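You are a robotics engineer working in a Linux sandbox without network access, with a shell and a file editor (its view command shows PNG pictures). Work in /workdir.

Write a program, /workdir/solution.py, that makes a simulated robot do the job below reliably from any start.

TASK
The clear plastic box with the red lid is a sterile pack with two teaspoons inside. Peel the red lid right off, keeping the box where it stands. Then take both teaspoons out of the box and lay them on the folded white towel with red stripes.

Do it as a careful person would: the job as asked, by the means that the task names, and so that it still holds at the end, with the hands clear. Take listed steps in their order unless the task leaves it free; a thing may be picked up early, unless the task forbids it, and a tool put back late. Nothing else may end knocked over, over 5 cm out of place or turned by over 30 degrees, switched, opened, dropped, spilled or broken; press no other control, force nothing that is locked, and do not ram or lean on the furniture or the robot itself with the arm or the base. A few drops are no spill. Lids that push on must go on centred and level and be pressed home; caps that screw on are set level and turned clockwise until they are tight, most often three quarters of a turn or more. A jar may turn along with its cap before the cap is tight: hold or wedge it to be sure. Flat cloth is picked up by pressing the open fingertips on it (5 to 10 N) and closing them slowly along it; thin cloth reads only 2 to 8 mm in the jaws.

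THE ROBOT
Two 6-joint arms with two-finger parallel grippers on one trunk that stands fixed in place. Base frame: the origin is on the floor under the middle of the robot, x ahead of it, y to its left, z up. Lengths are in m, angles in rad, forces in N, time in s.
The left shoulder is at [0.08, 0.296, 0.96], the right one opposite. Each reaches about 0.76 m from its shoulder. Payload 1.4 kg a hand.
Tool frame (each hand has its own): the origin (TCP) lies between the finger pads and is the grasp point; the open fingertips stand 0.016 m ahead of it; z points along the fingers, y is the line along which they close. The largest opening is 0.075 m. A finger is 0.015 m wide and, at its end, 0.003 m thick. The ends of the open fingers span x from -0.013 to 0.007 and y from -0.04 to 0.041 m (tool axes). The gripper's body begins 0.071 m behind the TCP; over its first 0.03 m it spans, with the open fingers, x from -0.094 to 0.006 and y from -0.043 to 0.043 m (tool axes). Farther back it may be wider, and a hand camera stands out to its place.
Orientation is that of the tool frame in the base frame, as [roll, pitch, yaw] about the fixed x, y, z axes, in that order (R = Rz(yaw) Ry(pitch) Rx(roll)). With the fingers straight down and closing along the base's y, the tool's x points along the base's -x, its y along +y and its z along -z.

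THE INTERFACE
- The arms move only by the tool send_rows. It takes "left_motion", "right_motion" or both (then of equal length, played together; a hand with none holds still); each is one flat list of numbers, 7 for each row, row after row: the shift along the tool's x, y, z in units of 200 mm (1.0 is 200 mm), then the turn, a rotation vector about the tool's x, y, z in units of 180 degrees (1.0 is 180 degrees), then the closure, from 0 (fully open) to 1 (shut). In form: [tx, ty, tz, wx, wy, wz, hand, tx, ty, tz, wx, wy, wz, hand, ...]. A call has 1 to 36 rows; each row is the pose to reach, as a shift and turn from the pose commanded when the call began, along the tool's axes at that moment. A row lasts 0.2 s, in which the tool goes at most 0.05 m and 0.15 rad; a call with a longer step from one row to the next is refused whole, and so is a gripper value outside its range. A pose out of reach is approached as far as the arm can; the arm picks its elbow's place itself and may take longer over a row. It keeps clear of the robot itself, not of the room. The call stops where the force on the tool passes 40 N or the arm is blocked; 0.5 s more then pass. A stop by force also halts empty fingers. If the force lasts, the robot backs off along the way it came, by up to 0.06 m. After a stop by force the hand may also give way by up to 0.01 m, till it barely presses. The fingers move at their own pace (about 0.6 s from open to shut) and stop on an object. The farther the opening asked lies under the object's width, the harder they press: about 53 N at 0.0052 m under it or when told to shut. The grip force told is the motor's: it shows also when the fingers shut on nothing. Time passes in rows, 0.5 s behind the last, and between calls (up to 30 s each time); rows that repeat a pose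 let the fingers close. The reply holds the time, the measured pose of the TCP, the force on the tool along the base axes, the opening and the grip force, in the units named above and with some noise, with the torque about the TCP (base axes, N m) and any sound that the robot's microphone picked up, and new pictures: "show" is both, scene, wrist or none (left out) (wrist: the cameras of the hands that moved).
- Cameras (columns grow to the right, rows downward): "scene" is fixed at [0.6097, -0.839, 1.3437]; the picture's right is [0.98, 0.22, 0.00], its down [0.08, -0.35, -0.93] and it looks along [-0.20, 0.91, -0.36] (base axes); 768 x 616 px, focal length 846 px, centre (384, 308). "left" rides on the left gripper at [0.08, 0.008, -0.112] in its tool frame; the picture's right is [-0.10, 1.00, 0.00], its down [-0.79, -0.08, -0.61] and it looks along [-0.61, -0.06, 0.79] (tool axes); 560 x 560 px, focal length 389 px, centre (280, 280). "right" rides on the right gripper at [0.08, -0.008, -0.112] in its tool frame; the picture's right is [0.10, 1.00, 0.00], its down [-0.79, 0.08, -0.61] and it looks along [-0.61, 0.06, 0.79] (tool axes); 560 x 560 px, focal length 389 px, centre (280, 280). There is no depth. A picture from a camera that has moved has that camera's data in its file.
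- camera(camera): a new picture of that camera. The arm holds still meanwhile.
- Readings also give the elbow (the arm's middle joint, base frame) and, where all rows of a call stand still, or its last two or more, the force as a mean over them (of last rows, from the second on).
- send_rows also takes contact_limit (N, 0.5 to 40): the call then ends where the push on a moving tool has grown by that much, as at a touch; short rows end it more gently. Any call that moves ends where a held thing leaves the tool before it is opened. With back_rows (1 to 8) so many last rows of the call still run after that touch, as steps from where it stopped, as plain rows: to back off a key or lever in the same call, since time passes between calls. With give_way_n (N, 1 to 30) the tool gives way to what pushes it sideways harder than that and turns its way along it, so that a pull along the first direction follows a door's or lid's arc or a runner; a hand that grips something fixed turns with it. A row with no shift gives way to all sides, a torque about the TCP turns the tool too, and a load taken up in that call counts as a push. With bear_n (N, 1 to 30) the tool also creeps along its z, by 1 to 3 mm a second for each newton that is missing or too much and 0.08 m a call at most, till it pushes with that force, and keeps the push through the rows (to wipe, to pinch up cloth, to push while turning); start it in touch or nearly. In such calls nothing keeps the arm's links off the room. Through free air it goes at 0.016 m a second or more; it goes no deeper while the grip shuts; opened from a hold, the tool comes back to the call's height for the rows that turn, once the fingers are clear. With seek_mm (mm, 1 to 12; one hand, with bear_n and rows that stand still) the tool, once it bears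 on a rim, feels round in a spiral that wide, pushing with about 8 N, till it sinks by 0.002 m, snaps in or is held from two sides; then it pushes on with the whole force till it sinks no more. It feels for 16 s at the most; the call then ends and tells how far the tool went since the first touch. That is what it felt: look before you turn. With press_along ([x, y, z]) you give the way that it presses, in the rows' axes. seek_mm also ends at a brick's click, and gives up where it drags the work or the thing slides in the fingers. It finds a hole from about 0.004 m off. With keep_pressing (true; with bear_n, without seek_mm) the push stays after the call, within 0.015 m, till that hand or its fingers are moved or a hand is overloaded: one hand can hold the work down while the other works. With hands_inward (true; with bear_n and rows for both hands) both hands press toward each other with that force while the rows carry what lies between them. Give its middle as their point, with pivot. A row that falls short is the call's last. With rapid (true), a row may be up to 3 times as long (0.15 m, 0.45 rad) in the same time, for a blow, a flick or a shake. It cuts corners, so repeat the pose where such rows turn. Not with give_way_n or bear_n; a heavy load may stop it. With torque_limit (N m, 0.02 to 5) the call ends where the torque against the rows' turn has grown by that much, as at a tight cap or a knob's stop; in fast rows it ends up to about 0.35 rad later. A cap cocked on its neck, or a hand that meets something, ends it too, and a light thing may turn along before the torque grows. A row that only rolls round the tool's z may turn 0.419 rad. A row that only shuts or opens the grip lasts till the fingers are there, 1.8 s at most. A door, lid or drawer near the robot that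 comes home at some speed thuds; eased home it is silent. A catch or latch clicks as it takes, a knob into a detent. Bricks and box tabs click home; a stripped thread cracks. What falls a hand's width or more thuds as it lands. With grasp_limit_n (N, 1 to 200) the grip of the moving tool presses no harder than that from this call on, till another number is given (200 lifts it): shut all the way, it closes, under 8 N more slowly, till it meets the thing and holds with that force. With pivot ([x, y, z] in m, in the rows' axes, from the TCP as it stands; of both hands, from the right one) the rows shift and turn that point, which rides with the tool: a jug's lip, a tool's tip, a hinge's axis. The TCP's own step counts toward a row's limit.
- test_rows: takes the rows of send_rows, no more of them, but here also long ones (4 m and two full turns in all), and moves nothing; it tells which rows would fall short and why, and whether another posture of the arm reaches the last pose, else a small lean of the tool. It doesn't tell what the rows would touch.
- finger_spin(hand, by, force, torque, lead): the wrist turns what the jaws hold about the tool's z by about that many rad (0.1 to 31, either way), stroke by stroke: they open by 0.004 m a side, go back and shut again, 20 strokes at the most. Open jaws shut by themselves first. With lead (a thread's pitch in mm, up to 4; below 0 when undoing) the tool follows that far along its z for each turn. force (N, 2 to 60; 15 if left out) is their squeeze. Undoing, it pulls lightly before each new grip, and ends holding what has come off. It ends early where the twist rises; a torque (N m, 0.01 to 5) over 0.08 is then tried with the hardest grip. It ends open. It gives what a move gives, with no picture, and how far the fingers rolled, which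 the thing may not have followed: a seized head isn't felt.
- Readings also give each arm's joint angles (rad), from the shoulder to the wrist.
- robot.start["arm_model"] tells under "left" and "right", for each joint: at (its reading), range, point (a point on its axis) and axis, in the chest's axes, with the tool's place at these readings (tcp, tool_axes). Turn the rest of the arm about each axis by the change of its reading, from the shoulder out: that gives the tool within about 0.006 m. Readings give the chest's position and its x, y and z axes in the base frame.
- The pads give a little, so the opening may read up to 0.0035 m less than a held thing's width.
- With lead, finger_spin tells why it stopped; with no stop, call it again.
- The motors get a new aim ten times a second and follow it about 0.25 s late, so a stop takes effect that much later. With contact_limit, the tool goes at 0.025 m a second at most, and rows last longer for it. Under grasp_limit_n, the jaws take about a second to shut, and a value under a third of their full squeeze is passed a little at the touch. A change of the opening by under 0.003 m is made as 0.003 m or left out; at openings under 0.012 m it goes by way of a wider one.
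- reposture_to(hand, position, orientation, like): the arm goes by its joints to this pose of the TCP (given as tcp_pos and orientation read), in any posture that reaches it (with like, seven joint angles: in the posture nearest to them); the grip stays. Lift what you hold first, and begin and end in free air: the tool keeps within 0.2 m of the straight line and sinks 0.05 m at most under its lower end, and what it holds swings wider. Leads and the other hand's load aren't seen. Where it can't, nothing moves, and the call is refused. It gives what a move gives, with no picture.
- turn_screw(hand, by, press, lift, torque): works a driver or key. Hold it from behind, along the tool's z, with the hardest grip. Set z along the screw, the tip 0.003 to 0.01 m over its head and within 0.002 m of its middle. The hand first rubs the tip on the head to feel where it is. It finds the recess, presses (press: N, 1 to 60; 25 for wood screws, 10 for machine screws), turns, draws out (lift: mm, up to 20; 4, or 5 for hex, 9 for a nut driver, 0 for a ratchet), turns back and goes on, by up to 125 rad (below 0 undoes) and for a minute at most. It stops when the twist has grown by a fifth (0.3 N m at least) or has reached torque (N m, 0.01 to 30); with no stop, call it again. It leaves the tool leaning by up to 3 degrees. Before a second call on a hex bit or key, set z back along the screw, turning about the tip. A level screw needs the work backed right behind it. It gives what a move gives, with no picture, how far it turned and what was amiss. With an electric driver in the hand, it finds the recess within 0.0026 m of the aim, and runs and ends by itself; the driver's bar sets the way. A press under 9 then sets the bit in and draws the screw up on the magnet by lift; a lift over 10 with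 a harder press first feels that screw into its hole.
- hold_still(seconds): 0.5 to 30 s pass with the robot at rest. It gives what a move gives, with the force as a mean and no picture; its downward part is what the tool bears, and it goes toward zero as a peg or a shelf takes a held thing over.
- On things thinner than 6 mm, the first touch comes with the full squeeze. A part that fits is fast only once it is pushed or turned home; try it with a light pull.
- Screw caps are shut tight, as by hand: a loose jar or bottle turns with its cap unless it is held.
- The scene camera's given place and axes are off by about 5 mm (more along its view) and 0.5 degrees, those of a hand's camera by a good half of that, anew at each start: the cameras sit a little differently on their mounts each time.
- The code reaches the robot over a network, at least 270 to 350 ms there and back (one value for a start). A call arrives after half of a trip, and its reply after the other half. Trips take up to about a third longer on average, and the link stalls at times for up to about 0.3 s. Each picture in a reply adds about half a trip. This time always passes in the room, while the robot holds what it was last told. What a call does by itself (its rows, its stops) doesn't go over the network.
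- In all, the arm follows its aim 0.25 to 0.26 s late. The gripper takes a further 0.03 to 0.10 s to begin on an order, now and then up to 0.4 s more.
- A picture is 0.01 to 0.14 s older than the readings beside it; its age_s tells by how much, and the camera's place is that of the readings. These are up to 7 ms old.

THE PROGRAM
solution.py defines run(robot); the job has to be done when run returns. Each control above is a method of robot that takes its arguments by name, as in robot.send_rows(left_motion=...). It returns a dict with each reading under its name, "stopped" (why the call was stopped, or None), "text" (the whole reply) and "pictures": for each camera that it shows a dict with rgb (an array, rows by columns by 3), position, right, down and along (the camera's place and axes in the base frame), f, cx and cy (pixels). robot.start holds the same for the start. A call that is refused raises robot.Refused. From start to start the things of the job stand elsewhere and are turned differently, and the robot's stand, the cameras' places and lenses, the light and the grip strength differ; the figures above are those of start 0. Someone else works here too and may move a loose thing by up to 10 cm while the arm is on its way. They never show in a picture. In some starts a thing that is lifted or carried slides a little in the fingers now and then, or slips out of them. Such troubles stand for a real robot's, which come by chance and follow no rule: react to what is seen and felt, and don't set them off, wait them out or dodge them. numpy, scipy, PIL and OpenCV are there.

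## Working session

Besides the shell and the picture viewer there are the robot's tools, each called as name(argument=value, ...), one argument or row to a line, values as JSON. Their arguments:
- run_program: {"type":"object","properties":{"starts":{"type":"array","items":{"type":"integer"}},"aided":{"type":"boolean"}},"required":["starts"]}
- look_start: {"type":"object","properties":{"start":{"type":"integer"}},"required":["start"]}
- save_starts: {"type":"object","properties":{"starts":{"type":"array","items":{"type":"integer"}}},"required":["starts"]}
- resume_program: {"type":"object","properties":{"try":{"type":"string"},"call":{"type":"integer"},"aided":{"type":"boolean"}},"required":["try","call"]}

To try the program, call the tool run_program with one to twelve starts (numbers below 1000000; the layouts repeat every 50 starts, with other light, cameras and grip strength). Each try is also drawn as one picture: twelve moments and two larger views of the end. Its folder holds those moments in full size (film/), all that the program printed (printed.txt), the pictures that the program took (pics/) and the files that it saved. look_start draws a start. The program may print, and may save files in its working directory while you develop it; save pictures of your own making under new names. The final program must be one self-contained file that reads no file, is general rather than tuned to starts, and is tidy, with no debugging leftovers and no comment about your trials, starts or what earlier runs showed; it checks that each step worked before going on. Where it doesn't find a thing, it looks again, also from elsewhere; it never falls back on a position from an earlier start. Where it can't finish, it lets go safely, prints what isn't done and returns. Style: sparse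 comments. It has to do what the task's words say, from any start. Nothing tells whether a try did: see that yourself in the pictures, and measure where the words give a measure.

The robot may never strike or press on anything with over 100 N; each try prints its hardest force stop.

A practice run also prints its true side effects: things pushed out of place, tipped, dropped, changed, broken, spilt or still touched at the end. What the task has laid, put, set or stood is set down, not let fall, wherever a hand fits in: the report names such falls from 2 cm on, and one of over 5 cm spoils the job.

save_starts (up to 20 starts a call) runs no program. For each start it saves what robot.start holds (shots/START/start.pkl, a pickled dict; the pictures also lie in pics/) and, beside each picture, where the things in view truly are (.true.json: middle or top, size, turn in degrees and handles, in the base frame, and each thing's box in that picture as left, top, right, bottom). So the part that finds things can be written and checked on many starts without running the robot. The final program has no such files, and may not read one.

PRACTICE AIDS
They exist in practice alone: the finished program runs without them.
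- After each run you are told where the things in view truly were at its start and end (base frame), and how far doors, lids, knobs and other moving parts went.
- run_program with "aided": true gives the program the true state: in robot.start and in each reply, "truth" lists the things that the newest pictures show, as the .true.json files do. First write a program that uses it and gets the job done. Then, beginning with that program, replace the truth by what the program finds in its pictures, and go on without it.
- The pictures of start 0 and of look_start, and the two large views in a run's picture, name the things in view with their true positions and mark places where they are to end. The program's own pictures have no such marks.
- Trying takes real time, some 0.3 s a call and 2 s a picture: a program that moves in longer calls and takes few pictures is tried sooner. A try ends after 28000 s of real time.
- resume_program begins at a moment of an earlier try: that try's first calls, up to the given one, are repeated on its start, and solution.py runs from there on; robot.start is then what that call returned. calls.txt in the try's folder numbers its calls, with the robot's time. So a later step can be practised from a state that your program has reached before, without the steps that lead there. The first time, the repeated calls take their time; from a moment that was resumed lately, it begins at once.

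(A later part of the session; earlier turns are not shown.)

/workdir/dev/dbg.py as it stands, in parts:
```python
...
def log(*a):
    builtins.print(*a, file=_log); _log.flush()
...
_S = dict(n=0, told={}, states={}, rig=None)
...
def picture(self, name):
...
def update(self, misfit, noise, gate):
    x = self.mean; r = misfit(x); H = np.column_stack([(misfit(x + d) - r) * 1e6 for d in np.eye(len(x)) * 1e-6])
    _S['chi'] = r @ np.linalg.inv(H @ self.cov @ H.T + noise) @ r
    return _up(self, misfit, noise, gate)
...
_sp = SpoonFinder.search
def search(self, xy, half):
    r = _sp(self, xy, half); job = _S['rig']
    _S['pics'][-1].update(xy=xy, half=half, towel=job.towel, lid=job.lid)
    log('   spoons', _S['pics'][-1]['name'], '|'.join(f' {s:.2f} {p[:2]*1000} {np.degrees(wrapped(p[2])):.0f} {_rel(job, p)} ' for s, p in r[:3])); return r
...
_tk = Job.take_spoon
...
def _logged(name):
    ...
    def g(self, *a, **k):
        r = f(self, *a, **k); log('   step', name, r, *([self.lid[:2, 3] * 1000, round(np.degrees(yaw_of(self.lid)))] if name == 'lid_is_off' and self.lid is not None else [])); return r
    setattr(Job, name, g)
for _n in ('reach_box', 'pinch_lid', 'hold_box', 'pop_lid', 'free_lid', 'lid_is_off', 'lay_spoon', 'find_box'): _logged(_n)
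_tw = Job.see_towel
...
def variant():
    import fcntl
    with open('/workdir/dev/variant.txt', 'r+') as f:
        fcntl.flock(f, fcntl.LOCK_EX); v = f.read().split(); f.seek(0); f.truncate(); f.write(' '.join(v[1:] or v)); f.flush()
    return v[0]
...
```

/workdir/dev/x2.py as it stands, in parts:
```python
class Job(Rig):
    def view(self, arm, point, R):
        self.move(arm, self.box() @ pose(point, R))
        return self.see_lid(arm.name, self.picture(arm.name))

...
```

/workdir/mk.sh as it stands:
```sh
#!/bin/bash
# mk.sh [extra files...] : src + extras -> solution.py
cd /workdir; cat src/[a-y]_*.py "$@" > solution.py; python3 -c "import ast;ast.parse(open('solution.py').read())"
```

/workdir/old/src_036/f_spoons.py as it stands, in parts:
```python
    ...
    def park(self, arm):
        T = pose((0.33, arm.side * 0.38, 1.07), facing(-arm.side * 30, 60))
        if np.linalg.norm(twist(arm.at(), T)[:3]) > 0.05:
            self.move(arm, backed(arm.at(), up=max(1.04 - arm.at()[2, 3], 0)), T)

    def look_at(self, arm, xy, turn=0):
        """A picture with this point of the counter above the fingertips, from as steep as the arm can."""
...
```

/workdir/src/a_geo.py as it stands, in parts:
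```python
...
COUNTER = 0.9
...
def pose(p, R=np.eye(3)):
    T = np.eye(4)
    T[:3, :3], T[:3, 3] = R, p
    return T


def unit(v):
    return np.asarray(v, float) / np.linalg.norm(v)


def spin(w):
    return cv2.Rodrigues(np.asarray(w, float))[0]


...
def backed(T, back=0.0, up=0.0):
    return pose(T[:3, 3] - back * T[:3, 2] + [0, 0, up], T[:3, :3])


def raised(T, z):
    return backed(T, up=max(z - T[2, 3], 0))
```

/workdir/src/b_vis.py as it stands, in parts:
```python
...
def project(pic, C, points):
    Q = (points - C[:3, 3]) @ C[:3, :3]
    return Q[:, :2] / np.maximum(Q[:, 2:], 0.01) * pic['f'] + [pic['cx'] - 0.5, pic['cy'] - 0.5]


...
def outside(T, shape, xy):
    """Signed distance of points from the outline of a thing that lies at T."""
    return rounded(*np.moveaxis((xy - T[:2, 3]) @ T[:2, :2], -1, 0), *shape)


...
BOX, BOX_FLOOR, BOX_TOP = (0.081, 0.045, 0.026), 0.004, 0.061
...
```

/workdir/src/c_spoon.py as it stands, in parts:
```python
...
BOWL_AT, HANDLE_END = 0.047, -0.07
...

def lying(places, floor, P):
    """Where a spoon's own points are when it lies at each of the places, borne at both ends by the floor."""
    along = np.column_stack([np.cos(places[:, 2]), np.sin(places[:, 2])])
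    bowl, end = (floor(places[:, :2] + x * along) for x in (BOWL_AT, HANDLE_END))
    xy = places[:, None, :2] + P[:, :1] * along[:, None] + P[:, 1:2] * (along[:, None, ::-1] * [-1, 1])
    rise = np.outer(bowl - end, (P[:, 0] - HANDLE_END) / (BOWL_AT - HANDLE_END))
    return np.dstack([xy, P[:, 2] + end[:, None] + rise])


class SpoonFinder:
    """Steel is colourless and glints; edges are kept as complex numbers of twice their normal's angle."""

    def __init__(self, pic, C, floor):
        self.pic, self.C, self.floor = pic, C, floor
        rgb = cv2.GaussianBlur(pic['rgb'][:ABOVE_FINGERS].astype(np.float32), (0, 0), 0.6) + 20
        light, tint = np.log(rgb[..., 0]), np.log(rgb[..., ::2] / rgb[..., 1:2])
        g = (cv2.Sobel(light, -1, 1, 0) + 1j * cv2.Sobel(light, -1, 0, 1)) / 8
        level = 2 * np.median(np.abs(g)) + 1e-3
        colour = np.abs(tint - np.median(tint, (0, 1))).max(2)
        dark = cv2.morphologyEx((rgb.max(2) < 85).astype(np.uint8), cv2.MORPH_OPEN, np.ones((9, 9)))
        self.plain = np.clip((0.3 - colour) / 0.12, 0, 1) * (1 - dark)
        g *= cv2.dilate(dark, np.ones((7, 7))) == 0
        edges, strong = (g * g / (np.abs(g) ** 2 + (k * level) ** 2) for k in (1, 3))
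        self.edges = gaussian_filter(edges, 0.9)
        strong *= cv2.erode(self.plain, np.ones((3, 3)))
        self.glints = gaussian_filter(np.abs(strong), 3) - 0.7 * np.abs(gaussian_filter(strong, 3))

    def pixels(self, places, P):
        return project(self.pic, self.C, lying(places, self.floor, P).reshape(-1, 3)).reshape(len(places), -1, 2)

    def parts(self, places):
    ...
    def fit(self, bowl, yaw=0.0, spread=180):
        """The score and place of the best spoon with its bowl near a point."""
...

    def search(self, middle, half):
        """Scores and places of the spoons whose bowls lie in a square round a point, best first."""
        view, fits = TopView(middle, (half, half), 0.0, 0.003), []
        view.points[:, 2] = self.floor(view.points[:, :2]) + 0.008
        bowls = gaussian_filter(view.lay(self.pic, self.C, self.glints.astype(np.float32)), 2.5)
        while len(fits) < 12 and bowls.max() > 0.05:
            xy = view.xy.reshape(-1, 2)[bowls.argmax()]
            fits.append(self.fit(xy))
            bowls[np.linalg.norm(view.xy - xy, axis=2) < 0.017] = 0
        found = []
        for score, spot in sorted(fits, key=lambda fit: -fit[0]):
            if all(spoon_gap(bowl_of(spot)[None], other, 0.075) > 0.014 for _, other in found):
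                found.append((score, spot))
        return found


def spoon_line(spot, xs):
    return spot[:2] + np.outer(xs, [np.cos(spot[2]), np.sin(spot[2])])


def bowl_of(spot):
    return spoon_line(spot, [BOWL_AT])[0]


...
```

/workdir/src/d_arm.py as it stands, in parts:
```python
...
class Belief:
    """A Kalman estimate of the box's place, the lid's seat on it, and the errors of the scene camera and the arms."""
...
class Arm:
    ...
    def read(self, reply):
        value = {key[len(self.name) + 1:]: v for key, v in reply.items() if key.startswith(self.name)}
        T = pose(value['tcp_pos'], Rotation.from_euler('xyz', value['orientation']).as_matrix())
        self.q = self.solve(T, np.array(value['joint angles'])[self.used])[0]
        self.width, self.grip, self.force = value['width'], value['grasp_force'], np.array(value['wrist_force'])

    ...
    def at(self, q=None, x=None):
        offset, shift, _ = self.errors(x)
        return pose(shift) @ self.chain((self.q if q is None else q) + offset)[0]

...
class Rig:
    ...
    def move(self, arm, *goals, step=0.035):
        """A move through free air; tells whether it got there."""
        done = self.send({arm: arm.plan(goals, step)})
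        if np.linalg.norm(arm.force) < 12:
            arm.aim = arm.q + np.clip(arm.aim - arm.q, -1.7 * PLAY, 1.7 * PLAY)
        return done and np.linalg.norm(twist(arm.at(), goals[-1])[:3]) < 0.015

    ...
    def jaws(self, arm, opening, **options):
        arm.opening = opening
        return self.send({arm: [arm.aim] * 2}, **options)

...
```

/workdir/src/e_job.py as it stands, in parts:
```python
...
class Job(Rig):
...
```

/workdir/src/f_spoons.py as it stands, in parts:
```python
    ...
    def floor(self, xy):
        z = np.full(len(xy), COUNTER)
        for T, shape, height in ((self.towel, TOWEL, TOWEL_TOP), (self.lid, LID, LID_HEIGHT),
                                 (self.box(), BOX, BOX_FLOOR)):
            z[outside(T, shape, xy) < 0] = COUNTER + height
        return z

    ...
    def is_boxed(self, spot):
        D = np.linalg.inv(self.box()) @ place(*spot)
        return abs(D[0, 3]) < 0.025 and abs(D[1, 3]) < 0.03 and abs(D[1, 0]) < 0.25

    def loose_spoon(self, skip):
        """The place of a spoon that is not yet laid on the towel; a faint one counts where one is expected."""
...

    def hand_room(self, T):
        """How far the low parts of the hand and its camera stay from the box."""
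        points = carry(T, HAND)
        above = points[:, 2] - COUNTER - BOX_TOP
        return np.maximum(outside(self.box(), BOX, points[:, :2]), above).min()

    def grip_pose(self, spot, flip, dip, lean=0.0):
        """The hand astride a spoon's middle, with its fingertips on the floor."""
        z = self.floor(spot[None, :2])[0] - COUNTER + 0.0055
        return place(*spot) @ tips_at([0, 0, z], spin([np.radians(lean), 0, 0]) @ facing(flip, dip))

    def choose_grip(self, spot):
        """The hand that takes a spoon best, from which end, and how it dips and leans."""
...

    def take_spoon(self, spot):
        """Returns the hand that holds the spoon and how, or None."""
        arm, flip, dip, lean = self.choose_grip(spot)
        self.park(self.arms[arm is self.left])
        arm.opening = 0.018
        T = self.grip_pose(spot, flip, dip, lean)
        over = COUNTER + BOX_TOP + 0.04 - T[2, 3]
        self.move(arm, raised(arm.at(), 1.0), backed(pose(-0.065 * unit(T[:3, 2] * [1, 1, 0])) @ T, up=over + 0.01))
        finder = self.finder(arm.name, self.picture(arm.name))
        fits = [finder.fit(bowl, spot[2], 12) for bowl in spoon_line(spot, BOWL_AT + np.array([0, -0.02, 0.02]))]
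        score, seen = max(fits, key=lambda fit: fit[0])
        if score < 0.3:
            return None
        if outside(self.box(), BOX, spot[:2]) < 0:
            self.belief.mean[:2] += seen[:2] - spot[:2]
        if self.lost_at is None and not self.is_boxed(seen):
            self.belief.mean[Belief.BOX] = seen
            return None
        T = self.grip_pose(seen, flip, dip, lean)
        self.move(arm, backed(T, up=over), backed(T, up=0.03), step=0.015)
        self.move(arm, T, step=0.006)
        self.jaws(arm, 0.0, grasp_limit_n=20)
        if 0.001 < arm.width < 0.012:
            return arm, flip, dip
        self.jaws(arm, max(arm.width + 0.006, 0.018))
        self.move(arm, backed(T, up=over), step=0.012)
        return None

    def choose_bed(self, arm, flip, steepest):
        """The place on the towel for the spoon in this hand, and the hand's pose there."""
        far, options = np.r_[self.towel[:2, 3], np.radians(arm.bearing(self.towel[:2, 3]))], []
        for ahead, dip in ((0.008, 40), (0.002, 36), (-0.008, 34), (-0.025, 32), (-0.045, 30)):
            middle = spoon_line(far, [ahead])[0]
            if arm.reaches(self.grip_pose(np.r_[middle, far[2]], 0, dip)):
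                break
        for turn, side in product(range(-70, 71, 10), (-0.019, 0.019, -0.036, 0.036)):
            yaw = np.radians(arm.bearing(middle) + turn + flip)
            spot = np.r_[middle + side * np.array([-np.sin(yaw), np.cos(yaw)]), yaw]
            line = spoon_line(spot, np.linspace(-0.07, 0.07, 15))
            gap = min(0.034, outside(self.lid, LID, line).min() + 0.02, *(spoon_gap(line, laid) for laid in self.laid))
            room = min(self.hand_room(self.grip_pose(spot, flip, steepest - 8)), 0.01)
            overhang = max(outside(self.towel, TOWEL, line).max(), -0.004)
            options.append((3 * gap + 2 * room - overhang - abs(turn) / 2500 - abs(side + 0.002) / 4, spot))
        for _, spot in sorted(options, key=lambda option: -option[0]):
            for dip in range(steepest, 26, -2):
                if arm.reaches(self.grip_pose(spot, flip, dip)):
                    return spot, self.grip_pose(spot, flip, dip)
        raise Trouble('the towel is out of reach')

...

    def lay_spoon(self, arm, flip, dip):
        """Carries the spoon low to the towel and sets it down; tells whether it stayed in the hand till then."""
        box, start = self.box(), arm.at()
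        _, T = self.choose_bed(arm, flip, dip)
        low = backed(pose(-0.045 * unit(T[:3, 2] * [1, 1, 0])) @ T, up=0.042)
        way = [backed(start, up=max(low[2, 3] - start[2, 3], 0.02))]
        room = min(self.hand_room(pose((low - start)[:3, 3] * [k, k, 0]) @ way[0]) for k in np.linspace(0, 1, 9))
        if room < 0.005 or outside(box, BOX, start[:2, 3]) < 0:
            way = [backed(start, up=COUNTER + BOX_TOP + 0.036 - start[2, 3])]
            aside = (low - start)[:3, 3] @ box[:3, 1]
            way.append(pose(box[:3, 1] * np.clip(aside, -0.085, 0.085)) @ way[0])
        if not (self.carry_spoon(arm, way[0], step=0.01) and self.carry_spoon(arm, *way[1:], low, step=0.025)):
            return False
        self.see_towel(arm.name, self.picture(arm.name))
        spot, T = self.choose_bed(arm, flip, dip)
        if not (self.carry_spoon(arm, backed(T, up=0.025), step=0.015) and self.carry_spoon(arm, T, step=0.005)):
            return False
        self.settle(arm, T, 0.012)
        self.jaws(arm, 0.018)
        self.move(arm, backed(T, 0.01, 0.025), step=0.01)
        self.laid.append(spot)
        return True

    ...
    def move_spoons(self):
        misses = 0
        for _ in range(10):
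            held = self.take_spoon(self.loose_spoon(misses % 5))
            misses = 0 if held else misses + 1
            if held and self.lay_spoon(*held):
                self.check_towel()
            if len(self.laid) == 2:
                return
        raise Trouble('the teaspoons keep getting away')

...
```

View /workdir/pics/m.png

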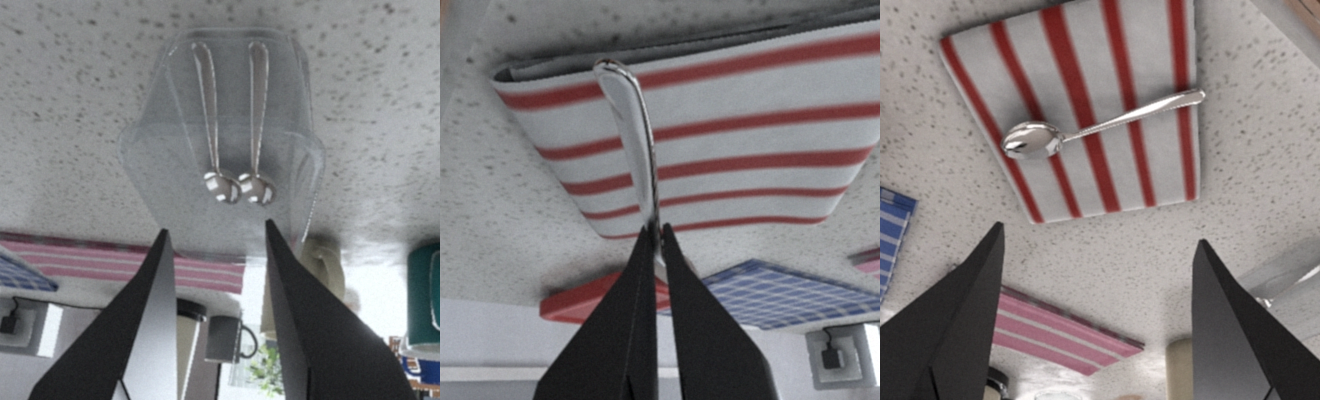

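```bash
cd /workdir; python3 - <<'EOF'
def sub(f, a, b):
    s = open(f).read(); assert s.count(a) == 1, (f, a, s.count(a)); open(f, 'w').write(s.replace(a, b))
c='src/c_spoon.py'; f='src/f_spoons.py'
s=open(c).read(); i=s.index('def lying'); j=s.index('class SpoonFinder')
s=s[:i]+'''def lying(places, floor, props, P):
    """Where a spoon's own points are at each of the places; its bowl and its end lie props above the floor."""
    along = np.column_stack([np.cos(places[:, 2]), np.sin(places[:, 2])])
    bowl, end = (floor(places[:, :2] + x * along) + up for x, up in zip((BOWL_AT, HANDLE_END), props))
    slope = (bowl - end) / (BOWL_AT - HANDLE_END)
    turns = Rotation.from_euler('ZY', np.column_stack([places[:, 2], -np.arcsin(slope)])).as_matrix()
    return np.column_stack([places[:, :2], end - HANDLE_END * slope])[:, None] + P @ turns.transpose(0, 2, 1)


'''+s[j:]
open(c,'w').write(s)
sub(c, "        self.pic, self.C, self.floor = pic, C, floor\n", "        self.pic, self.C, self.floor, self.props = pic, C, floor, (0.0, 0.0)\n")
sub(c, "        return project(self.pic, self.C, lying(places, self.floor, P).reshape(-1, 3)).reshape(len(places), -1, 2)\n",
       "        points = lying(places, self.floor, self.props, P)\n        return project(self.pic, self.C, points.reshape(-1, 3)).reshape(len(places), -1, 2)\n")
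sub(c, "self.floor(view.points[:, :2]) + 0.008", "self.floor(view.points[:, :2]) + self.props[0] + 0.008")
sub(c, "def search(self, middle, half):", "def search(self, middle, half, most=12):")
sub(c, "while len(fits) < 12 and", "while len(fits) < most and")
sub(f, "    def hand_room(", '''    def propped_spoon(self):
        """The place of a fallen spoon that rests on the box's rim, and how high its middle lies, from two sides."""
        box = self.box()
        if self.lost_at is None or outside(box, BOX, self.lost_at) > 0.06:
            return None
        pics = (self.look_at(self.left, box[:2, 3], turn) for turn in (25, -10))
        finders = [self.finder('left', pic) for pic in pics if pic]
        ups, options = np.arange(0.016, 0.081, 0.008), []
        for props in [(0, 0), (0.055, 0.055), *product(ups, [0]), *product([0], ups)] * (len(finders) == 2):
            first, second = finders
            first.props = second.props = props
            for score, spot in first.search(box[:2, 3], 0.12, 5):
                again, seen = second.fit(bowl_of(spot), spot[2], 2)
                apart = np.linalg.norm((seen - spot) * [0.3, 1, 0.1])
                options.append((min(score, again) - 8 * apart, (spot + seen) / 2, 0.6 * props[0] + 0.4 * props[1]))
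        score, spot, lift = max(options, key=lambda option: option[0], default=(0, None, 0))
        return (spot, lift) if score > 0.3 and lift > 0.008 else None

    def hand_room(''')
s=open(f).read(); i=s.index('    def take_spoon'); j=s.index('    def choose_bed')
s=s[:i]+'''    def close_look(self, arm, spot):
        """The spoon's place as seen from just behind it, or None; the box has moved as the spoon in it has."""
        finder = self.finder(arm.name, self.picture(arm.name))
        fits = [finder.fit(bowl, spot[2], 12) for bowl in spoon_line(spot, BOWL_AT + np.array([0, -0.02, 0.02]))]
        score, seen = max(fits, key=lambda fit: fit[0])
        if score < 0.3:
            return None
        if outside(self.box(), BOX, spot[:2]) < 0:
            self.belief.mean[:2] += seen[:2] - spot[:2]
        if self.lost_at is None and not self.is_boxed(seen):
            self.belief.mean[Belief.BOX] = seen
            return None
        return seen

    def take_spoon(self, spot, lift):
        """Returns the hand that holds the spoon and how, or None."""
        arm, flip, dip, lean = self.choose_grip(spot)
        self.park(self.arms[arm is self.left])
        arm.opening = 0.026 if lift else 0.018
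        T = self.grip_pose(spot, flip, dip, lean)
        over = COUNTER + BOX_TOP + 0.04 + lift / 2
        self.move(arm, raised(arm.at(), 1.0), raised(pose(-0.065 * unit(T[:3, 2] * [1, 1, 0])) @ T, over + 0.01))
        spot = spot if lift else self.close_look(arm, spot)
        if spot is None:
            return None
        T = backed(self.grip_pose(spot, flip, dip, lean), up=lift)
        self.move(arm, raised(T, over), backed(T, up=0.03), step=0.015)
        self.move(arm, T, step=0.006)
        self.jaws(arm, 0.0, grasp_limit_n=20)
        if 0.001 < arm.width < 0.012:
            return arm, flip, dip
        self.jaws(arm, max(arm.width + 0.006, 0.018))
        self.move(arm, raised(T, over), step=0.012)
        return None

'''+s[j:]
open(f,'w').write(s)
sub(f, "def lay_spoon(self, arm, flip, dip):", "def lay_spoon(self, arm, flip, dip, droop):")
sub(f, "@ T, up=0.042)", "@ T, up=0.042 + droop)")
sub(f, "up=COUNTER + BOX_TOP + 0.036 - start[2, 3])]", "up=COUNTER + BOX_TOP + 0.036 + droop - start[2, 3])]")
sub(f, """        if not (self.carry_spoon(arm, backed(T, up=0.025), step=0.015) and self.carry_spoon(arm, T, step=0.005)):
""", """        if not (self.carry_spoon(arm, backed(T, up=0.025 + droop), step=0.015)
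                and self.carry_spoon(arm, T, step=0.005)):
""")
sub(f, """            held = self.take_spoon(self.loose_spoon(misses % 5))
""", """            spot, lift = self.propped_spoon() or (self.loose_spoon(misses % 5), 0.0)
            held = self.take_spoon(spot, lift)
""")
sub(f, "self.lay_spoon(*held):", "self.lay_spoon(*held, lift):")
g='dev/dbg.py'
sub(g, """def search(self, xy, half):
    r = _sp(self, xy, half); job = _S['rig']
""", """def search(self, xy, half, most=12):
    r = _sp(self, xy, half, most); job = _S['rig']
    if most != 12:
        _S['pics'][-1].update(towel=job.towel, lid=job.lid); return r
""")
sub(g, """def take_spoon(self, spot):
    r = _tk(self, spot);""", """def take_spoon(self, spot, lift):
    r = _tk(self, spot, lift);""")
sub(g, "'lay_spoon', 'find_box')", "'lay_spoon', 'find_box', 'propped_spoon')")
sub(g, "log('   step', name, r,", "log('   step', name, (r[0] * [1000, 1000, 57.3], round(r[1] * 1000)) if name == 'propped_spoon' and r else r,")
EOF
cat > dev/sab2.py <<'EOF'


# staged fall of a spoon over the box: which:dx:dy:dyaw:dz
_V = variant(); log('VARIANT', _V)
_count = []
_carry0 = Job.carry_spoon
def carry_spoon(self, arm, *goals, step):
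    r = _carry0(self, arm, *goals, step=step)
    if step == 0.01:
        _count.append(1); which, dx, dy, dyaw, dz = map(float, _V.split(':'))
        if len(_count) == which and r:
            T = arm.at(); self.move(arm, pose(T[:3, 3] + np.array([dx, dy, dz]) / 1000, spin([0, 0, np.radians(dyaw)]) @ T[:3, :3]), step=0.005)
            self.jaws(arm, 0.015); self.jaws(arm, 0.0); self.lost_at = arm.at()[:2, 3]
            return False
    return r
Job.carry_spoon = carry_spoon
EOF
echo "2:-10:0:0:0 1:-14:0:0:0 2:12:0:0:0 2:0:-25:0:0 1:8:0:-20:0 2:-25:0:0:0" > dev/variant.txt; ./mk.sh dev/dbg.py dev/sab2.py
```

```text
(no output)
```

run_program(
  starts=[109,111,112,114,115,116],
  aided=true,
)

```text
start 109: the program ran to its end; ended at 285 s after 134 calls; force stops 0; side effects: none; picture: runs/049_start109/film.png
truly, at the start (base frame, m): food box middle [0.5, 0.18, 0.93], turned 0.0 degrees; teaspoon middle [0.5, 0.192, 0.912], turned 1.0 degrees; folded tea towel middle [0.462, -0.094, 0.908], turned 136.0 degrees; teaspoon middle [0.5, 0.168, 0.911], turned 1.0 degrees; lid middle [0.5, 0.18, 0.959], turned 0.0 degrees; cutlery drawer middle [0.573, 0.456, 0.726], slid to 0.0 (shut 0.0, open 0.42); mug middle [0.67, 0.365, 0.947], turned -150.0 degrees; mug middle [0.68, 0.24, 0.947], turned 160.0 degrees
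truly, at the end (base frame, m): food box middle [0.498, 0.178, 0.93], turned 0.0 degrees; teaspoon middle [0.45, -0.103, 0.924], turned -43.0 degrees; folded tea towel middle [0.469, -0.098, 0.908], turned 135.0 degrees; teaspoon middle [0.485, -0.067, 0.924], turned -34.0 degrees; lid middle [0.548, -0.326, 0.918], turned -101.0 degrees; mug middle [0.67, 0.365, 0.947], turned -150.0 degrees; mug middle [0.68, 0.24, 0.947], turned 160.0 degrees; side plate middle [0.72, 0.535, 0.91], turned -90.0 degrees
truly, parts that move: cutlery drawer slides from 0 (shut) to 420 (open) mm: 0 at the start, 0 to 0 on the way, 0 at the end

start 111: the program ran to its end; ended at 349 s after 199 calls; force stops 0; side effects: none; picture: runs/049_start111/film.png
truly, at the start (base frame, m): food box middle [0.5, 0.18, 0.93], turned 0.0 degrees; teaspoon middle [0.5, 0.192, 0.912], turned 1.0 degrees; folded tea towel middle [0.48, -0.174, 0.908], turned 65.0 degrees; teaspoon middle [0.5, 0.168, 0.911], turned 1.0 degrees; lid middle [0.5, 0.18, 0.959], turned 0.0 degrees; cutlery drawer middle [0.573, 0.456, 0.726], slid to 0.0 (shut 0.0, open 0.42); mug middle [0.67, 0.365, 0.947], turned -150.0 degrees; mug middle [0.68, 0.24, 0.947], turned 160.0 degrees
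truly, at the end (base frame, m): food box middle [0.513, 0.195, 0.93], turned -2.0 degrees; teaspoon middle [0.514, 0.208, 0.911], turned -2.0 degrees; folded tea towel middle [0.48, -0.174, 0.908], turned 65.0 degrees; teaspoon middle [0.513, 0.182, 0.911], turned -1.0 degrees; lid middle [0.513, 0.195, 0.959], turned -2.0 degrees; mug middle [0.67, 0.365, 0.947], turned -150.0 degrees; mug middle [0.68, 0.24, 0.947], turned 160.0 degrees
truly, parts that move: cutlery drawer slides from 0 (shut) to 420 (open) mm: 0 at the start, 0 to 0 on the way, 0 at the end
Not done: the lid is not off and 2 of 2 teaspoons are not on the towel (the lid does not come off).

start 112: the program ran to its end; ended at 232 s after 117 calls; force stops 0; side effects: none; picture: runs/049_start112/film.png
truly, at the start (base frame, m): food box middle [0.55, 0.13, 0.93], turned 0.0 degrees; teaspoon middle [0.55, 0.142, 0.912], turned 1.0 degrees; folded tea towel middle [0.518, -0.156, 0.908], turned 175.0 degrees; teaspoon middle [0.55, 0.118, 0.911], turned 1.0 degrees; lid middle [0.55, 0.13, 0.959], turned 0.0 degrees; cutlery drawer middle [0.623, 0.406, 0.726], slid to 0.0 (shut 0.0, open 0.42); crockery cupboard door middle [0.427, -0.182, 0.475], turned to 0.0 degrees (shut 0.0, open 100.0)
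truly, at the end (base frame, m): food box middle [0.547, 0.13, 0.93], turned 0.0 degrees; teaspoon middle [0.493, -0.157, 0.924], turned -44.0 degrees; folded tea towel middle [0.518, -0.156, 0.908], turned 175.0 degrees; teaspoon middle [0.539, -0.118, 0.923], turned -58.0 degrees; lid middle [0.58, -0.37, 0.918], turned -96.0 degrees
truly, parts that move: cutlery drawer slides from 0 (shut) to 420 (open) mm: 0 at the start, 0 to 0 on the way, 0 at the end; crockery cupboard door turns from 0 (shut) to 100 (open) degrees: 0 at the start, 0 to 0 on the way, 0 at the end

start 114: the program ran to its end; ended at 242 s after 121 calls; force stops 0; side effects: none; picture: runs/049_start114/film.png
truly, at the start (base frame, m): food box middle [0.5, 0.08, 0.93], turned 0.0 degrees; folded tea towel middle [0.516, -0.126, 0.908], turned -160.0 degrees; teaspoon middle [0.5, 0.068, 0.911], turned 1.0 degrees; cutlery drawer middle [0.573, 0.356, 0.726], slid to 0.0 (shut 0.0, open 0.42); lid middle [0.5, 0.08, 0.959], turned 0.0 degrees; mug middle [0.67, 0.265, 0.947], turned -150.0 degrees; side plate middle [0.72, 0.435, 0.91], turned -90.0 degrees; crockery cupboard door middle [0.377, -0.232, 0.475], turned to 0.0 degrees (shut 0.0, open 100.0)
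truly, at the end (base frame, m): food box middle [0.501, 0.081, 0.93], turned -1.0 degrees; teaspoon middle [0.504, -0.133, 0.924], turned -42.0 degrees; folded tea towel middle [0.516, -0.126, 0.908], turned -160.0 degrees; teaspoon middle [0.534, -0.091, 0.924], turned -36.0 degrees; lid middle [0.529, -0.359, 0.918], turned -80.0 degrees; mug middle [0.67, 0.265, 0.947], turned -150.0 degrees; cutlery drawer middle [0.573, 0.356, 0.726], slid to 0.0 (shut 0.0, open 0.42); side plate middle [0.72, 0.435, 0.91], turned -90.0 degrees; tumbler middle [0.7, 0.595, 0.946], turned -90.0 degrees
truly, parts that move: cutlery drawer slides from 0 (shut) to 420 (open) mm: 0 at the start, 0 to 0 on the way, 0 at the end; crockery cupboard door turns from 0 (shut) to 100 (open) degrees: 0 at the start, 0 to 0 on the way, 0 at the end; kettle switch turns from 0 (shut) to 14 (open) degrees: 0 at the start, 0 to 0 on the way, 0 at the end

start 115: the program ran to its end; ended at 243 s after 121 calls; force stops 0; side effects: none; picture: runs/049_start115/film.png
truly, at the start (base frame, m): food box middle [0.55, 0.13, 0.93], turned 0.0 degrees; teaspoon middle [0.55, 0.142, 0.912], turned 1.0 degrees; folded tea towel middle [0.526, -0.029, 0.908], turned 98.0 degrees; teaspoon middle [0.55, 0.118, 0.911], turned 1.0 degrees; lid middle [0.55, 0.13, 0.959], turned 0.0 degrees; cutlery drawer middle [0.623, 0.406, 0.726], slid to 0.0 (shut 0.0, open 0.42); turner middle [0.67, 0.233, 0.718], turned 0.0 degrees; cutlery tray middle [0.64, 0.49, 0.733], turned -90.0 degrees; mug middle [0.72, 0.315, 0.947], turned -150.0 degrees; crockery cupboard door middle [0.427, -0.182, 0.475], turned to 0.0 degrees (shut 0.0, open 100.0)
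truly, at the end (base frame, m): food box middle [0.547, 0.133, 0.93], turned -4.0 degrees; teaspoon middle [0.506, -0.041, 0.924], turned -35.0 degrees; folded tea towel middle [0.528, -0.03, 0.908], turned 98.0 degrees; teaspoon middle [0.528, -0.014, 0.924], turned -41.0 degrees; lid middle [0.568, -0.219, 0.918], turned -25.0 degrees; mug middle [0.72, 0.315, 0.947], turned -150.0 degrees
truly, parts that move: cutlery drawer slides from 0 (shut) to 420 (open) mm: 0 at the start, 0 to 0 on the way, 0 at the end; crockery cupboard door turns from 0 (shut) to 100 (open) degrees: 0 at the start, 0 to 0 on the way, 0 at the end

start 116: the program ran to its end; ended at 238 s after 115 calls; force stops 0; side effects: none; picture: runs/049_start116/film.png
truly, at the start (base frame, m): food box middle [0.55, 0.13, 0.93], turned 0.0 degrees; teaspoon middle [0.55, 0.142, 0.912], turned 1.0 degrees; folded tea towel middle [0.49, -0.091, 0.908], turned 127.0 degrees; teaspoon middle [0.55, 0.118, 0.911], turned 1.0 degrees; lid middle [0.55, 0.13, 0.959], turned 0.0 degrees; cutlery drawer middle [0.623, 0.406, 0.726], slid to 0.0 (shut 0.0, open 0.42); turner middle [0.67, 0.233, 0.718], turned 0.0 degrees; cutlery tray middle [0.64, 0.49, 0.733], turned -90.0 degrees; crockery cupboard door middle [0.427, -0.182, 0.475], turned to 0.0 degrees (shut 0.0, open 100.0)
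truly, at the end (base frame, m): food box middle [0.547, 0.13, 0.93], turned -1.0 degrees; teaspoon middle [0.493, -0.073, 0.924], turned -40.0 degrees; folded tea towel middle [0.487, -0.097, 0.908], turned 128.0 degrees; teaspoon middle [0.469, -0.11, 0.924], turned -42.0 degrees
truly, parts that move: cutlery drawer slides from 0 (shut) to 420 (open) mm: 0 at the start, 0 to 0 on the way, 0 at the end; crockery cupboard door turns from 0 (shut) to 100 (open) degrees: 0 at the start, 0 to 0 on the way, 0 at the end; kettle switch turns from 0 (shut) to 14 (open) degrees: 0 at the start, 0 to 0 on the way, 0 at the end
```

```bash
cd /workdir; for s in 109 112 114 115 116; do echo "== $s $(grep VARIANT runs/049_start$s/log.txt)"; sed -n '/carry_spoon\/jaws/,$p' runs/049_start$s/log.txt | grep -B1 -A0 "step propped\| take \|lay_spoon/jaws\|take_spoon/jaws" | grep -v "^--" | sed 's/towel[^;]*\(; \|$\)//g; s/lid \[[^;]*\(; \|$\)//g;s/ lead=\[[^]]*\]//; s/ \[[0-9.]*\] / /' | grep "step\|take\|T:\|jaws" | tr -s ' ' | cut -c1-150 | head -9; done; echo; grep "step\|heard\|False\|hold_box/jaws.*g=[1-9]\|stopped\|box \[" runs/049_start111/log.txt | sed 's/teaspoon[^;]*\(; \|$\)//g; s/towel[^;]*\(; \|$\)//g; s/ off=.*//; s/ lead=\[[^]]*\]//; s/ \[[0-9.]*\] / /' | tr -s ' ' | cut -c1-130 | head -70
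```

```text
== 109 VARIANT 1:-14:0:0:0
 step propped_spoon None
 T: teaspoon [0.5, 0.167, 0.911] y0 t21
#92 take_spoon/jaws L tip=[-11.5 8.9 8.9] dip=54 F=[-0.6 1. 1.5] w=4.9 g=22 
 T: teaspoon [0.5, 0.19, 0.912] y2 t23; teaspoon [0.5, 0.167, 0.911] y0 t20
 take ('left', 0, 54) refit 0.58 [ 7.9 -0.3 1.6] d=8,-2,-3
 T: teaspoon [0.442, -0.104, 0.924] y-41 t29; 
#98 lay_spoon/jaws L tip=[ -72.3 -293. 25. ] dip=53 F=[ 0.7 -0.2 0.3] w=17.6 g=0 
 step propped_spoon None
#113 take_spoon/move L tip=[-20.8 -6.4 11.3] dip=54 F=[-0.3 -1.2 1.2] w=17.6 g=0 
== 112 VARIANT 2:12:0:0:0
 step propped_spoon None
 T: box [0.548, 0.13, 0.93] y0 t0; teaspoon [0.548, 0.125, 0.911] y4 t13
#106 take_spoon/jaws L tip=[-4.9 -3.5 9. ] dip=54 F=[-2.7 1. 0.3] w=4.9 g=22 
 T: teaspoon [0.548, 0.125, 0.911] y5 t14
 take ('left', 0, 54) refit 0.53 [5. 0. 1.4] d=8,-1,3
 T: teaspoon [0.539, -0.118, 0.928] y-58 t14
#112 lay_spoon/jaws L tip=[ -19.8 -259.9 24. ] dip=43 F=[-2.2 1.2 0. ] w=17.8 g=0 
== 114 VARIANT 2:-10:0:0:0
 step propped_spoon None
#109 take_spoon/move L tip=[ 3.9 -1.4 12.4] dip=54 F=[-0.4 -0.3 1.6] w=18.0 g=0 
#110 take_spoon/jaws L tip=[ 4.6 -1.6 10.5] dip=54 F=[-4. 1.4 0.5] w=5.0 g=24 
 T: teaspoon [0.502, 0.076, 0.911] y0 t13
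 take ('left', 0, 54) refit 0.57 [-1.5 1.4 7.2] d=-2,1,4
 T: teaspoon [0.534, -0.091, 0.927] y-36 t12
#116 lay_spoon/jaws L tip=[ 35.2 -170.6 28.8] dip=49 F=[-3.2 2.2 -1.1] w=18.0 g=0 
== 115 VARIANT 2:0:-25:0:0
 step propped_spoon None
#109 take_spoon/move L tip=[-9.1 7.2 12. ] dip=54 F=[-0.5 -0.6 2.7] w=18.0 g=0 
#110 take_spoon/jaws L tip=[-8.7 7.1 10.7] dip=54 F=[-3.8 1.2 0.4] w=4.8 g=23 
 T: teaspoon [0.548, 0.136, 0.911] y-13 t15
 take ('left', 0, 54) refit 0.51 [ 4. -0.1 1.5] d=5,-2,4
 T: teaspoon [0.506, -0.041, 0.924] y-35 t18; teaspoon [0.529, -0.013, 0.924] y-41 t21
#116 lay_spoon/jaws L tip=[ -31.7 -144.2 23.9] dip=54 F=[ 2.2 -1.5 1. ] w=17.8 g=0 
== 116 VARIANT 2:-25:0:0:0
 step propped_spoon (array([528.8, 117.3, 1.9]), 22)
#102 take_spoon/move L tip=[-34.6 -5. 32.5] dip=54 F=[-1.8 1.9 0.2] w=25.9 g=0 
#103 take_spoon/jaws L tip=[-34.4 -5.3 32.4] dip=54 F=[-0.5 -0.1 0.8] w=5.4 g=21 
 T: teaspoon [0.527, 0.124, 0.938] y2 t30
 take ('left', 0, 54) refit 0.22 [11.5 2.1 17.6] d=13,-5,18
 T: teaspoon [0.473, -0.112, 0.937] y-42 t20
#110 lay_spoon/jaws L tip=[ -92.4 -239.5 23.2] dip=54 F=[-2.8 3.3 1.3] w=18.4 g=0 

 T: box [0.5, 0.18, 0.93] y0 t0; lid [0.5, 0.18, 0.959] y0 t0
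 step reach_box True
 T: box [0.501, 0.184, 0.93] y-2 t0; lid [0.501, 0.184, 0.959] y-2 t0
 step pinch_lid False
 step find_box None
 step reach_box True
 T: box [0.502, 0.185, 0.93] y-4 t0; lid [0.502, 0.185, 0.959] y-4 t0
 step pinch_lid False
 step find_box None
 see_lid right False share=0.98 chi=0.3 box=[506. 188.4] -3.8 
 step reach_box False
 step find_box None
 T: box [0.503, 0.185, 0.93] y-4 t0; lid [0.503, 0.185, 0.959] y-4 t0
 step reach_box True
 T: box [0.503, 0.185, 0.931] y-4 t0; lid [0.503, 0.185, 0.96] y-4 t0
 step pinch_lid True
#98 hold_box/jaws L tip=[-48.1 2.3 6.8] dip=4 F=[-1. 0.6 1.9] w=69.8 g=5 
 step hold_box True
 T: box [0.503, 0.184, 0.931] y-4 t0; lid [0.503, 0.184, 0.96] y-4 t0
#105 pop_lid/load R tip=[-91. -29.4 81.2] dip=11 F=[0.1 0.7 0. ] w=0.0 g=36 stopped in row 2 (right hand): the held thing left the
#105 pop_lid/load L tip=[-45.8 3.8 7.2] dip=4 F=[0.7 0.4 2.6] w=67.9 g=16 stopped in row 2 (right hand): the held thing left the t
 T: box [0.506, 0.186, 0.931] y-2 t1; lid [0.506, 0.186, 0.96] y-2 t1
 T: box [0.507, 0.188, 0.931] y-1 t1; lid [0.507, 0.188, 0.96] y-1 t0
 T: box [0.51, 0.189, 0.93] y0 t0; lid [0.51, 0.189, 0.959] y0 t0
 step pop_lid False
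 T: box [0.51, 0.189, 0.93] y-1 t0; lid [0.51, 0.189, 0.959] y-1 t0
 step free_lid False
 see_lid scene False share=0.99 chi=1.0 box=[512.5 190.4] -0.4 
 step find_box None
 T: box [0.512, 0.189, 0.93] y0 t0; lid [0.512, 0.189, 0.959] y0 t0
 step reach_box True
 step pinch_lid True
#143 hold_box/jaws L tip=[-49.8 4.1 7.4] dip=4 F=[-2.4 1.7 -0.1] w=67.0 g=4 
 T: box [0.512, 0.19, 0.93] y0 t0; lid [0.512, 0.19, 0.96] y0 t0
#146 hold_box/jaws L tip=[-49.5 3.8 6.8] dip=4 F=[-8.9 2.7 3.4] w=67.3 g=6 
#149 hold_box/jaws L tip=[-49.1 3.4 6.5] dip=4 F=[-13.6 4.7 3.7] w=67.6 g=8 
 T: box [0.511, 0.19, 0.93] y0 t0; lid [0.511, 0.19, 0.959] y0 t0
#152 hold_box/jaws L tip=[-48.9 3.2 6.3] dip=4 F=[-16.3 4.4 8.1] w=67.9 g=8 
#155 hold_box/jaws L tip=[-48.2 5. 6.2] dip=4 F=[-21.8 4.1 11.2] w=68.2 g=9 
 T: box [0.511, 0.19, 0.93] y-1 t0; lid [0.511, 0.19, 0.96] y-1 t0
 step hold_box True
#157 pop_lid/load R tip=[-52.8 -42.4 66.7] dip=14 F=[ 1.1 0.6 -0.5] w=0.0 g=36 stopped in row 1 (right hand): the held thing left 
#157 pop_lid/load L tip=[-48.9 6.9 6.6] dip=4 F=[-0.3 -0.3 -0.8] w=67.9 g=8 stopped in row 1 (right hand): the held thing left the
 T: box [0.512, 0.192, 0.931] y0 t0; lid [0.512, 0.192, 0.96] y0 t0
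 T: box [0.512, 0.193, 0.93] y0 t0; lid [0.512, 0.193, 0.959] y0 t0
 step pop_lid False
 T: box [0.512, 0.194, 0.93] y-1 t0; lid [0.512, 0.194, 0.959] y-1 t0
 T: box [0.511, 0.193, 0.93] y0 t0; lid [0.511, 0.193, 0.959] y0 t0
 step free_lid False
 step find_box None
 step reach_box True
 T: box [0.513, 0.195, 0.93] y-2 t0; lid [0.513, 0.195, 0.959] y-2 t0
 step pinch_lid False
 step find_box None
```

```bash
cd /workdir; grep "pinch_lid\|see_lid\|tips\|T:.*box" runs/049_start111/log.txt | sed 's/teaspoon[^;]*\(; \|$\)//g; s/towel[^;]*\(; \|$\)//g; s/; lid.*//; s/ \[[0-9.]*\] / /' | tr -s ' ' | cut -c1-175 | head -42;  echo ...; grep "pinch_lid/jaws" runs/049_start111/log.txt | cut -c1-150; echo; grep -h "pinch_lid/jaws" runs/0{39,40,45,49}_start*/log.txt | sed 's/.*tip=//; s/ dip.*F=/ /' | tr -s ' ' | tr '\n' ';'
```

```text
 see_lid scene True share=0.98 chi=0.7 box=[502.8 180.5] 1.5 off=[0. 0. 0. 0. 0. 0.] sh=[0. 0. 0.] m=[0. 0. 0.]
 T: box [0.5, 0.18, 0.93] y0 t0
 tips left True [-0.8 -0. -1.1]
 tips right True [-1.3 3.6 3.9]
 see_lid right True share=0.98 chi=1.3 box=[500.6 180. ] 0.9 off=[ 0. 0. 0. 0. 0.3 -2.9] sh=[ 0.9 0.7 -0.8] m=[-1.4 3.6 3.9]
 see_lid right True share=0.98 chi=0.2 box=[500.7 180. ] 0.8 off=[ 0. 0. 0. -0. 0.3 -2.9] sh=[ 0.8 0.7 -0.7] m=[-1.4 3.6 3.9]
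 see_lid right True share=0.90 chi=2.6 box=[500.8 178.9] -0.1 off=[ 0.2 -0.1 0.1 0.1 1.2 -2.1] sh=[-2. 3.6 -1.4] m=[-1.2 3.7 3.9]
 see_lid right True share=0.84 chi=1.4 box=[501.3 179. ] -0.2 off=[ 0.2 -0.1 0.1 -0.2 1.3 -2. ] sh=[-2.9 3.7 -1.7] m=[-1.3 3.9 3.9]
 see_lid left True share=0.95 chi=1.3 box=[498.5 178.1] -0.2 off=[-0. 0.1 0. 2.1 -1.2 0.2] sh=[5.6 2.4 0. ] m=[-0.7 0.1 -1. ]
 see_lid left True share=0.96 chi=2.0 box=[498.1 178.2] -0.2 off=[-0. -0.1 0.1 2.3 -1.2 0.1] sh=[ 6.4 1.9 -1.1] m=[-0.7 -0.2 -1.4]
 see_lid right True share=0.87 chi=0.6 box=[498.3 178.1] -0.2 off=[ 0.2 -0.1 0.1 -0.3 1.4 -2. ] sh=[-6. 2.8 -1.9] m=[-1.4 3.9 3.8]
 see_lid right True share=0.79 chi=3.7 box=[498.4 178. ] -0.2 off=[ 0.2 -0.1 0.1 -0.3 1.6 -1.9] sh=[-6.3 3.2 -2.3] m=[-1.6 3.9 3.9]
#28 pinch_lid/move R tip=[-49. -71.6 68.6] dip=15 lead=[ 0.7 2.8 -1.5] F=[-2.7 -3.1 2.2] w=45.0 g=0 
 see_lid right True share=0.81 chi=11.7 box=[498.4 178.2] 0.1 off=[ 0.2 -0.2 0.1 -0.1 1.4 -2. ] sh=[-5.4 3.7 -3. ] m=[-1.7 3.7 3.8]
#30 pinch_lid/move R tip=[-45. -43.1 59.7] dip=15 lead=[ 1.5 2.9 -2.4] F=[-3.8 -3.9 0.6] w=45.0 g=0 
#31 pinch_lid/jaws R tip=[-43.4 -41.1 67.1] dip=14 lead=[-0.2 1. -9.5] F=[-2.7 -1.6 1.4] w=0.0 g=37 
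 T: box [0.501, 0.184, 0.93] y-2 t0
 step pinch_lid False
 see_lid scene True share=0.98 chi=8.0 box=[501.9 181.7] 0.5 off=[ 0.3 -0.2 0.1 -0. 1.3 -2.1] sh=[ 0.4 5.5 -3.3] m=[-1.6 3.7 3.8]
 see_lid right True share=0.97 chi=22.1 box=[502.4 181.8] 0.2 off=[ 0.5 -0.3 0.2 0.1 1.4 -2.2] sh=[ 1.8 4.9 -2.8] m=[-1.9 3.2 3.8]
 see_lid right True share=0.89 chi=13.2 box=[502.5 181.9] 0.1 off=[ 0.5 -0.3 0.2 0.1 1.3 -2.2] sh=[ 2.2 4.2 -2.9] m=[-1.8 3.4 3.9]
 see_lid right True share=0.83 chi=15.3 box=[502.6 182.1] 0.1 off=[ 0.6 -0.3 0.2 0. 1.3 -2.2] sh=[ 2.5 3.5 -3. ] m=[-1.7 3.5 3.9]
 see_lid left True share=0.99 chi=29.9 box=[503.9 182.7] -0.1 off=[-0.3 -0. 0.1 2.2 -1. 0.4] sh=[10.9 2.2 -1.4] m=[-0.7 -0. -1.5]
 see_lid left True share=0.93 chi=16.3 box=[504.1 183.2] -0.1 off=[-0.3 -0.1 0.1 2.2 -0.7 0.5] sh=[10.4 0.2 -1.3] m=[-0.7 -0.1 -1.5]
 see_lid right True share=0.87 chi=9.0 box=[504.1 183.3] -0.1 off=[ 0.5 -0.2 0.1 -0.1 1.3 -2.1] sh=[ 2.8 5.1 -2.8] m=[-1.6 3.7 3.9]
 see_lid right True share=0.84 chi=2.6 box=[504.1 183.4] -0.2 off=[ 0.5 -0.2 0.1 -0.1 1.3 -2.1] sh=[ 2.8 4.9 -3.1] m=[-1.6 3.7 3.8]
#55 pinch_lid/move R tip=[-48.7 -71.3 69.6] dip=15 lead=[ 0.4 2.6 -2.3] F=[-3.9 -2.8 0.3] w=45.0 g=0 
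 see_lid right True share=0.81 chi=12.5 box=[503.8 183.4] -0.1 off=[ 0.4 -0.2 0.1 -0. 1.1 -2.2] sh=[ 3.1 4.9 -3.5] m=[-1.5 3.7 3.7]
#57 pinch_lid/move R tip=[-43. -43. 63.6] dip=14 lead=[-0.8 2.7 -6.8] F=[-3.9 -2.8 0.4] w=45.0 g=0 
#58 pinch_lid/settle R tip=[-44.3 -41.9 60.4] dip=15 lead=[ -2.8 0.5 -12. ] F=[ 0.6 -1.3 1.2] w=45.0 g=0 
#59 pinch_lid/settle R tip=[-44. -44.6 58. ] dip=15 lead=[ -2.5 -0.7 -11.2] F=[-2.4 -0.8 2.1] w=45.0 g=0 
#60 pinch_lid/jaws R tip=[-45.5 -42.8 62.9] dip=14 lead=[ -1.2 -2.5 -15.8] F=[ 0.3 -0.4 2.5] w=0.0 g=38 
 T: box [0.502, 0.185, 0.93] y-4 t0
 step pinch_lid False
 see_lid scene True share=0.99 chi=15.7 box=[503.8 184.5] -0.1 off=[ 0.4 -0.2 0.1 -0.1 1.1 -2.2] sh=[ 3. 6. -3.5] m=[-1.5 3.7 3.8]
 see_lid right False share=0.98 chi=0.3 box=[506. 188.4] -3.8 off=[ 0.4 -0.2 0.1 -0. 1.1 -2.2] sh=[ 3. 6.1 -3.4] m=[-1.5 3.7 3.7]
 see_lid scene True share=0.99 chi=1.5 box=[505.3 187.3] -3.6 off=[ 0.4 -0.2 0.1 -0. 1.1 -2.2] sh=[ 2.9 5.6 -3.5] m=[-1.6 3.7 3.7]
 see_lid right True share=0.96 chi=0.7 box=[505.6 187.3] -3.7 off=[ 0.4 -0.2 0. 0. 1.1 -2.2] sh=[ 2.8 5.5 -3.4] m=[-1.6 3.7 3.7]
 see_lid right True share=0.91 chi=1.4 box=[505.7 187.1] -3.6 off=[ 0.4 -0.2 0.1 0. 1.1 -2.2] sh=[ 2.7 5.7 -3.3] m=[-1.5 3.7 3.7]
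 see_lid right True share=0.82 chi=0.7 box=[505.9 187.1] -3.7 off=[ 0.4 -0.2 0.1 -0.1 1.2 -2.2] sh=[ 2.6 5.6 -3.1] m=[-1.6 3.7 3.7]
 see_lid left True share=0.96 chi=2.6 box=[505.7 187. ] -3.6 off=[-0.3 -0.1 0.2 2.3 -0.9 0.4] sh=[10.5 1.6 -0.7] m=[-0.8 -0.2 -1.6]
 see_lid left True share=0.94 chi=2.7 box=[505.7 187. ] -3.4 off=[-0.3 -0.1 0.2 2.3 -0.9 0.4] sh=[10.6 1.8 -0.9] m=[-0.8 -0.1 -1.6]
...
#31 [48.4] pinch_lid/jaws R tip=[-43.4 -41.1  67.1] dip=14 lead=[-0.2  1.  -9.5] F=[-2.7 -1.6  1.4] w=0.0 g=37 
#60 [98.9] pinch_lid/jaws R tip=[-45.5 -42.8  62.9] dip=14 lead=[ -1.2  -2.5 -15.8] F=[ 0.3 -0.4  2.5] w=0.0 g=38 
#97 [166.2] pinch_lid/jaws R tip=[-45.2 -42.8  59.9] dip=15 lead=[-3.5 -1.1 -9.7] F=[-1.1  0.2  1.8] w=15.8 g=51 
#142 [243.9] pinch_lid/jaws R tip=[-44.9 -42.4  59.2] dip=15 lead=[-3.7  1.1 -9.4] F=[-0.2 -1.5  1.4] w=15.8 g=51 
#192 [332.2] pinch_lid/jaws R tip=[-43.9 -41.1  65.1] dip=14 lead=[ 0.2  1.1 -7.6] F=[-2.6 -1.9  1.3] w=0.0 g=36 

[-44.3 -43. 61.1] [ 3.5 0.9 -0.4] w=16.4 g=52 ;[-45.7 -42.1 62.3] [-0.7 -0.9 0.8] w=16.3 g=58 ;[-42.7 -39.2 65. ] [-1.7 -1.3 1. ] w=16.7 g=52 ;[-42.9 -41.9 61.1] [ 2.3 1.1 -0.5] w=16.7 g=52 ;[-44.8 -40.9 61.5] [-3.6 -2.1 -0.3] w=16.7 g=54 ;[-44.1 -42.1 62.6] [0.7 0. 1.6] w=16.3 g=58 ;[-44. -41.3 58.9] [ 0. -0.4 1.1] w=16.8 g=54 ;[-44.4 -42.2 60.9] [-2.8 0.3 2.6] w=16.7 g=58 ;[-43.8 -43.7 59.6] [-5.4 -3. 0. ] w=16.2 g=51 ;[-45.6 -41.8 61.2] [ 0.5 -0.3 1.7] w=16.6 g=52 ;[-44.5 -42.7 59.1] [-4. -2.4 0.5] w=16.5 g=51 ;[-45.2 -41.9 60.8] [ 4.4 2.3 -0.1] w=16.3 g=59 ;[-42.4 -42.4 60.9] [-2.8 -1.3 -0.1] w=16.5 g=55 ;[-44.6 -44.3 59.7] [ 2.3 1.9 -0.1] w=16.6 g=56 ;[-43.4 -43.1 60.7] [-2.6 -0.6 0.6] w=16.7 g=55 ;[-44.4 -41.7 60.4] [ 1.2 -0.3 0. ] w=16.1 g=57 ;[-44.9 -42.1 60.7] [1.2 0.1 0.4] w=16.3 g=60 ;[-44.4 -42.1 59.9] [-0.6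 -0.9 0.9] w=16.6 g=59 ;[-44.9 -41.4 60.4] [0.3 0. 1.7] w=16.6 g=55 ;[-43.4 -41.1 67.1] [-2.7 -1.6 1.4] w=0.0 g=37 ;[-45.5 -42.8 62.9] [ 0.3 -0.4 2.5] w=0.0 g=38 ;[-45.2 -42.8 59.9] [-1.1 0.2 1.8] w=15.8 g=51 ;[-44.9 -42.4 59.2] [-0.2 -1.5 1.4] w=15.8 g=51 ;[-43.9 -41.1 65.1] [-2.6 -1.9 1.3] w=0.0 g=36 ;[-44.3 -42.9 60. ] [3.9 1.5 0.1] w=17.1 g=55 ;[-45.8 -43. 60.1] [ 2.1 0.1 -0.3] w=16.5 g=52 ;[-45.2 -42. 60.5] [-1.6 -1.4 -0.7] w=16.8 g=52 ;[-43.7 -42. 59.9] [-3. -1.2 1.7] w=16.6 g=50 ;
```

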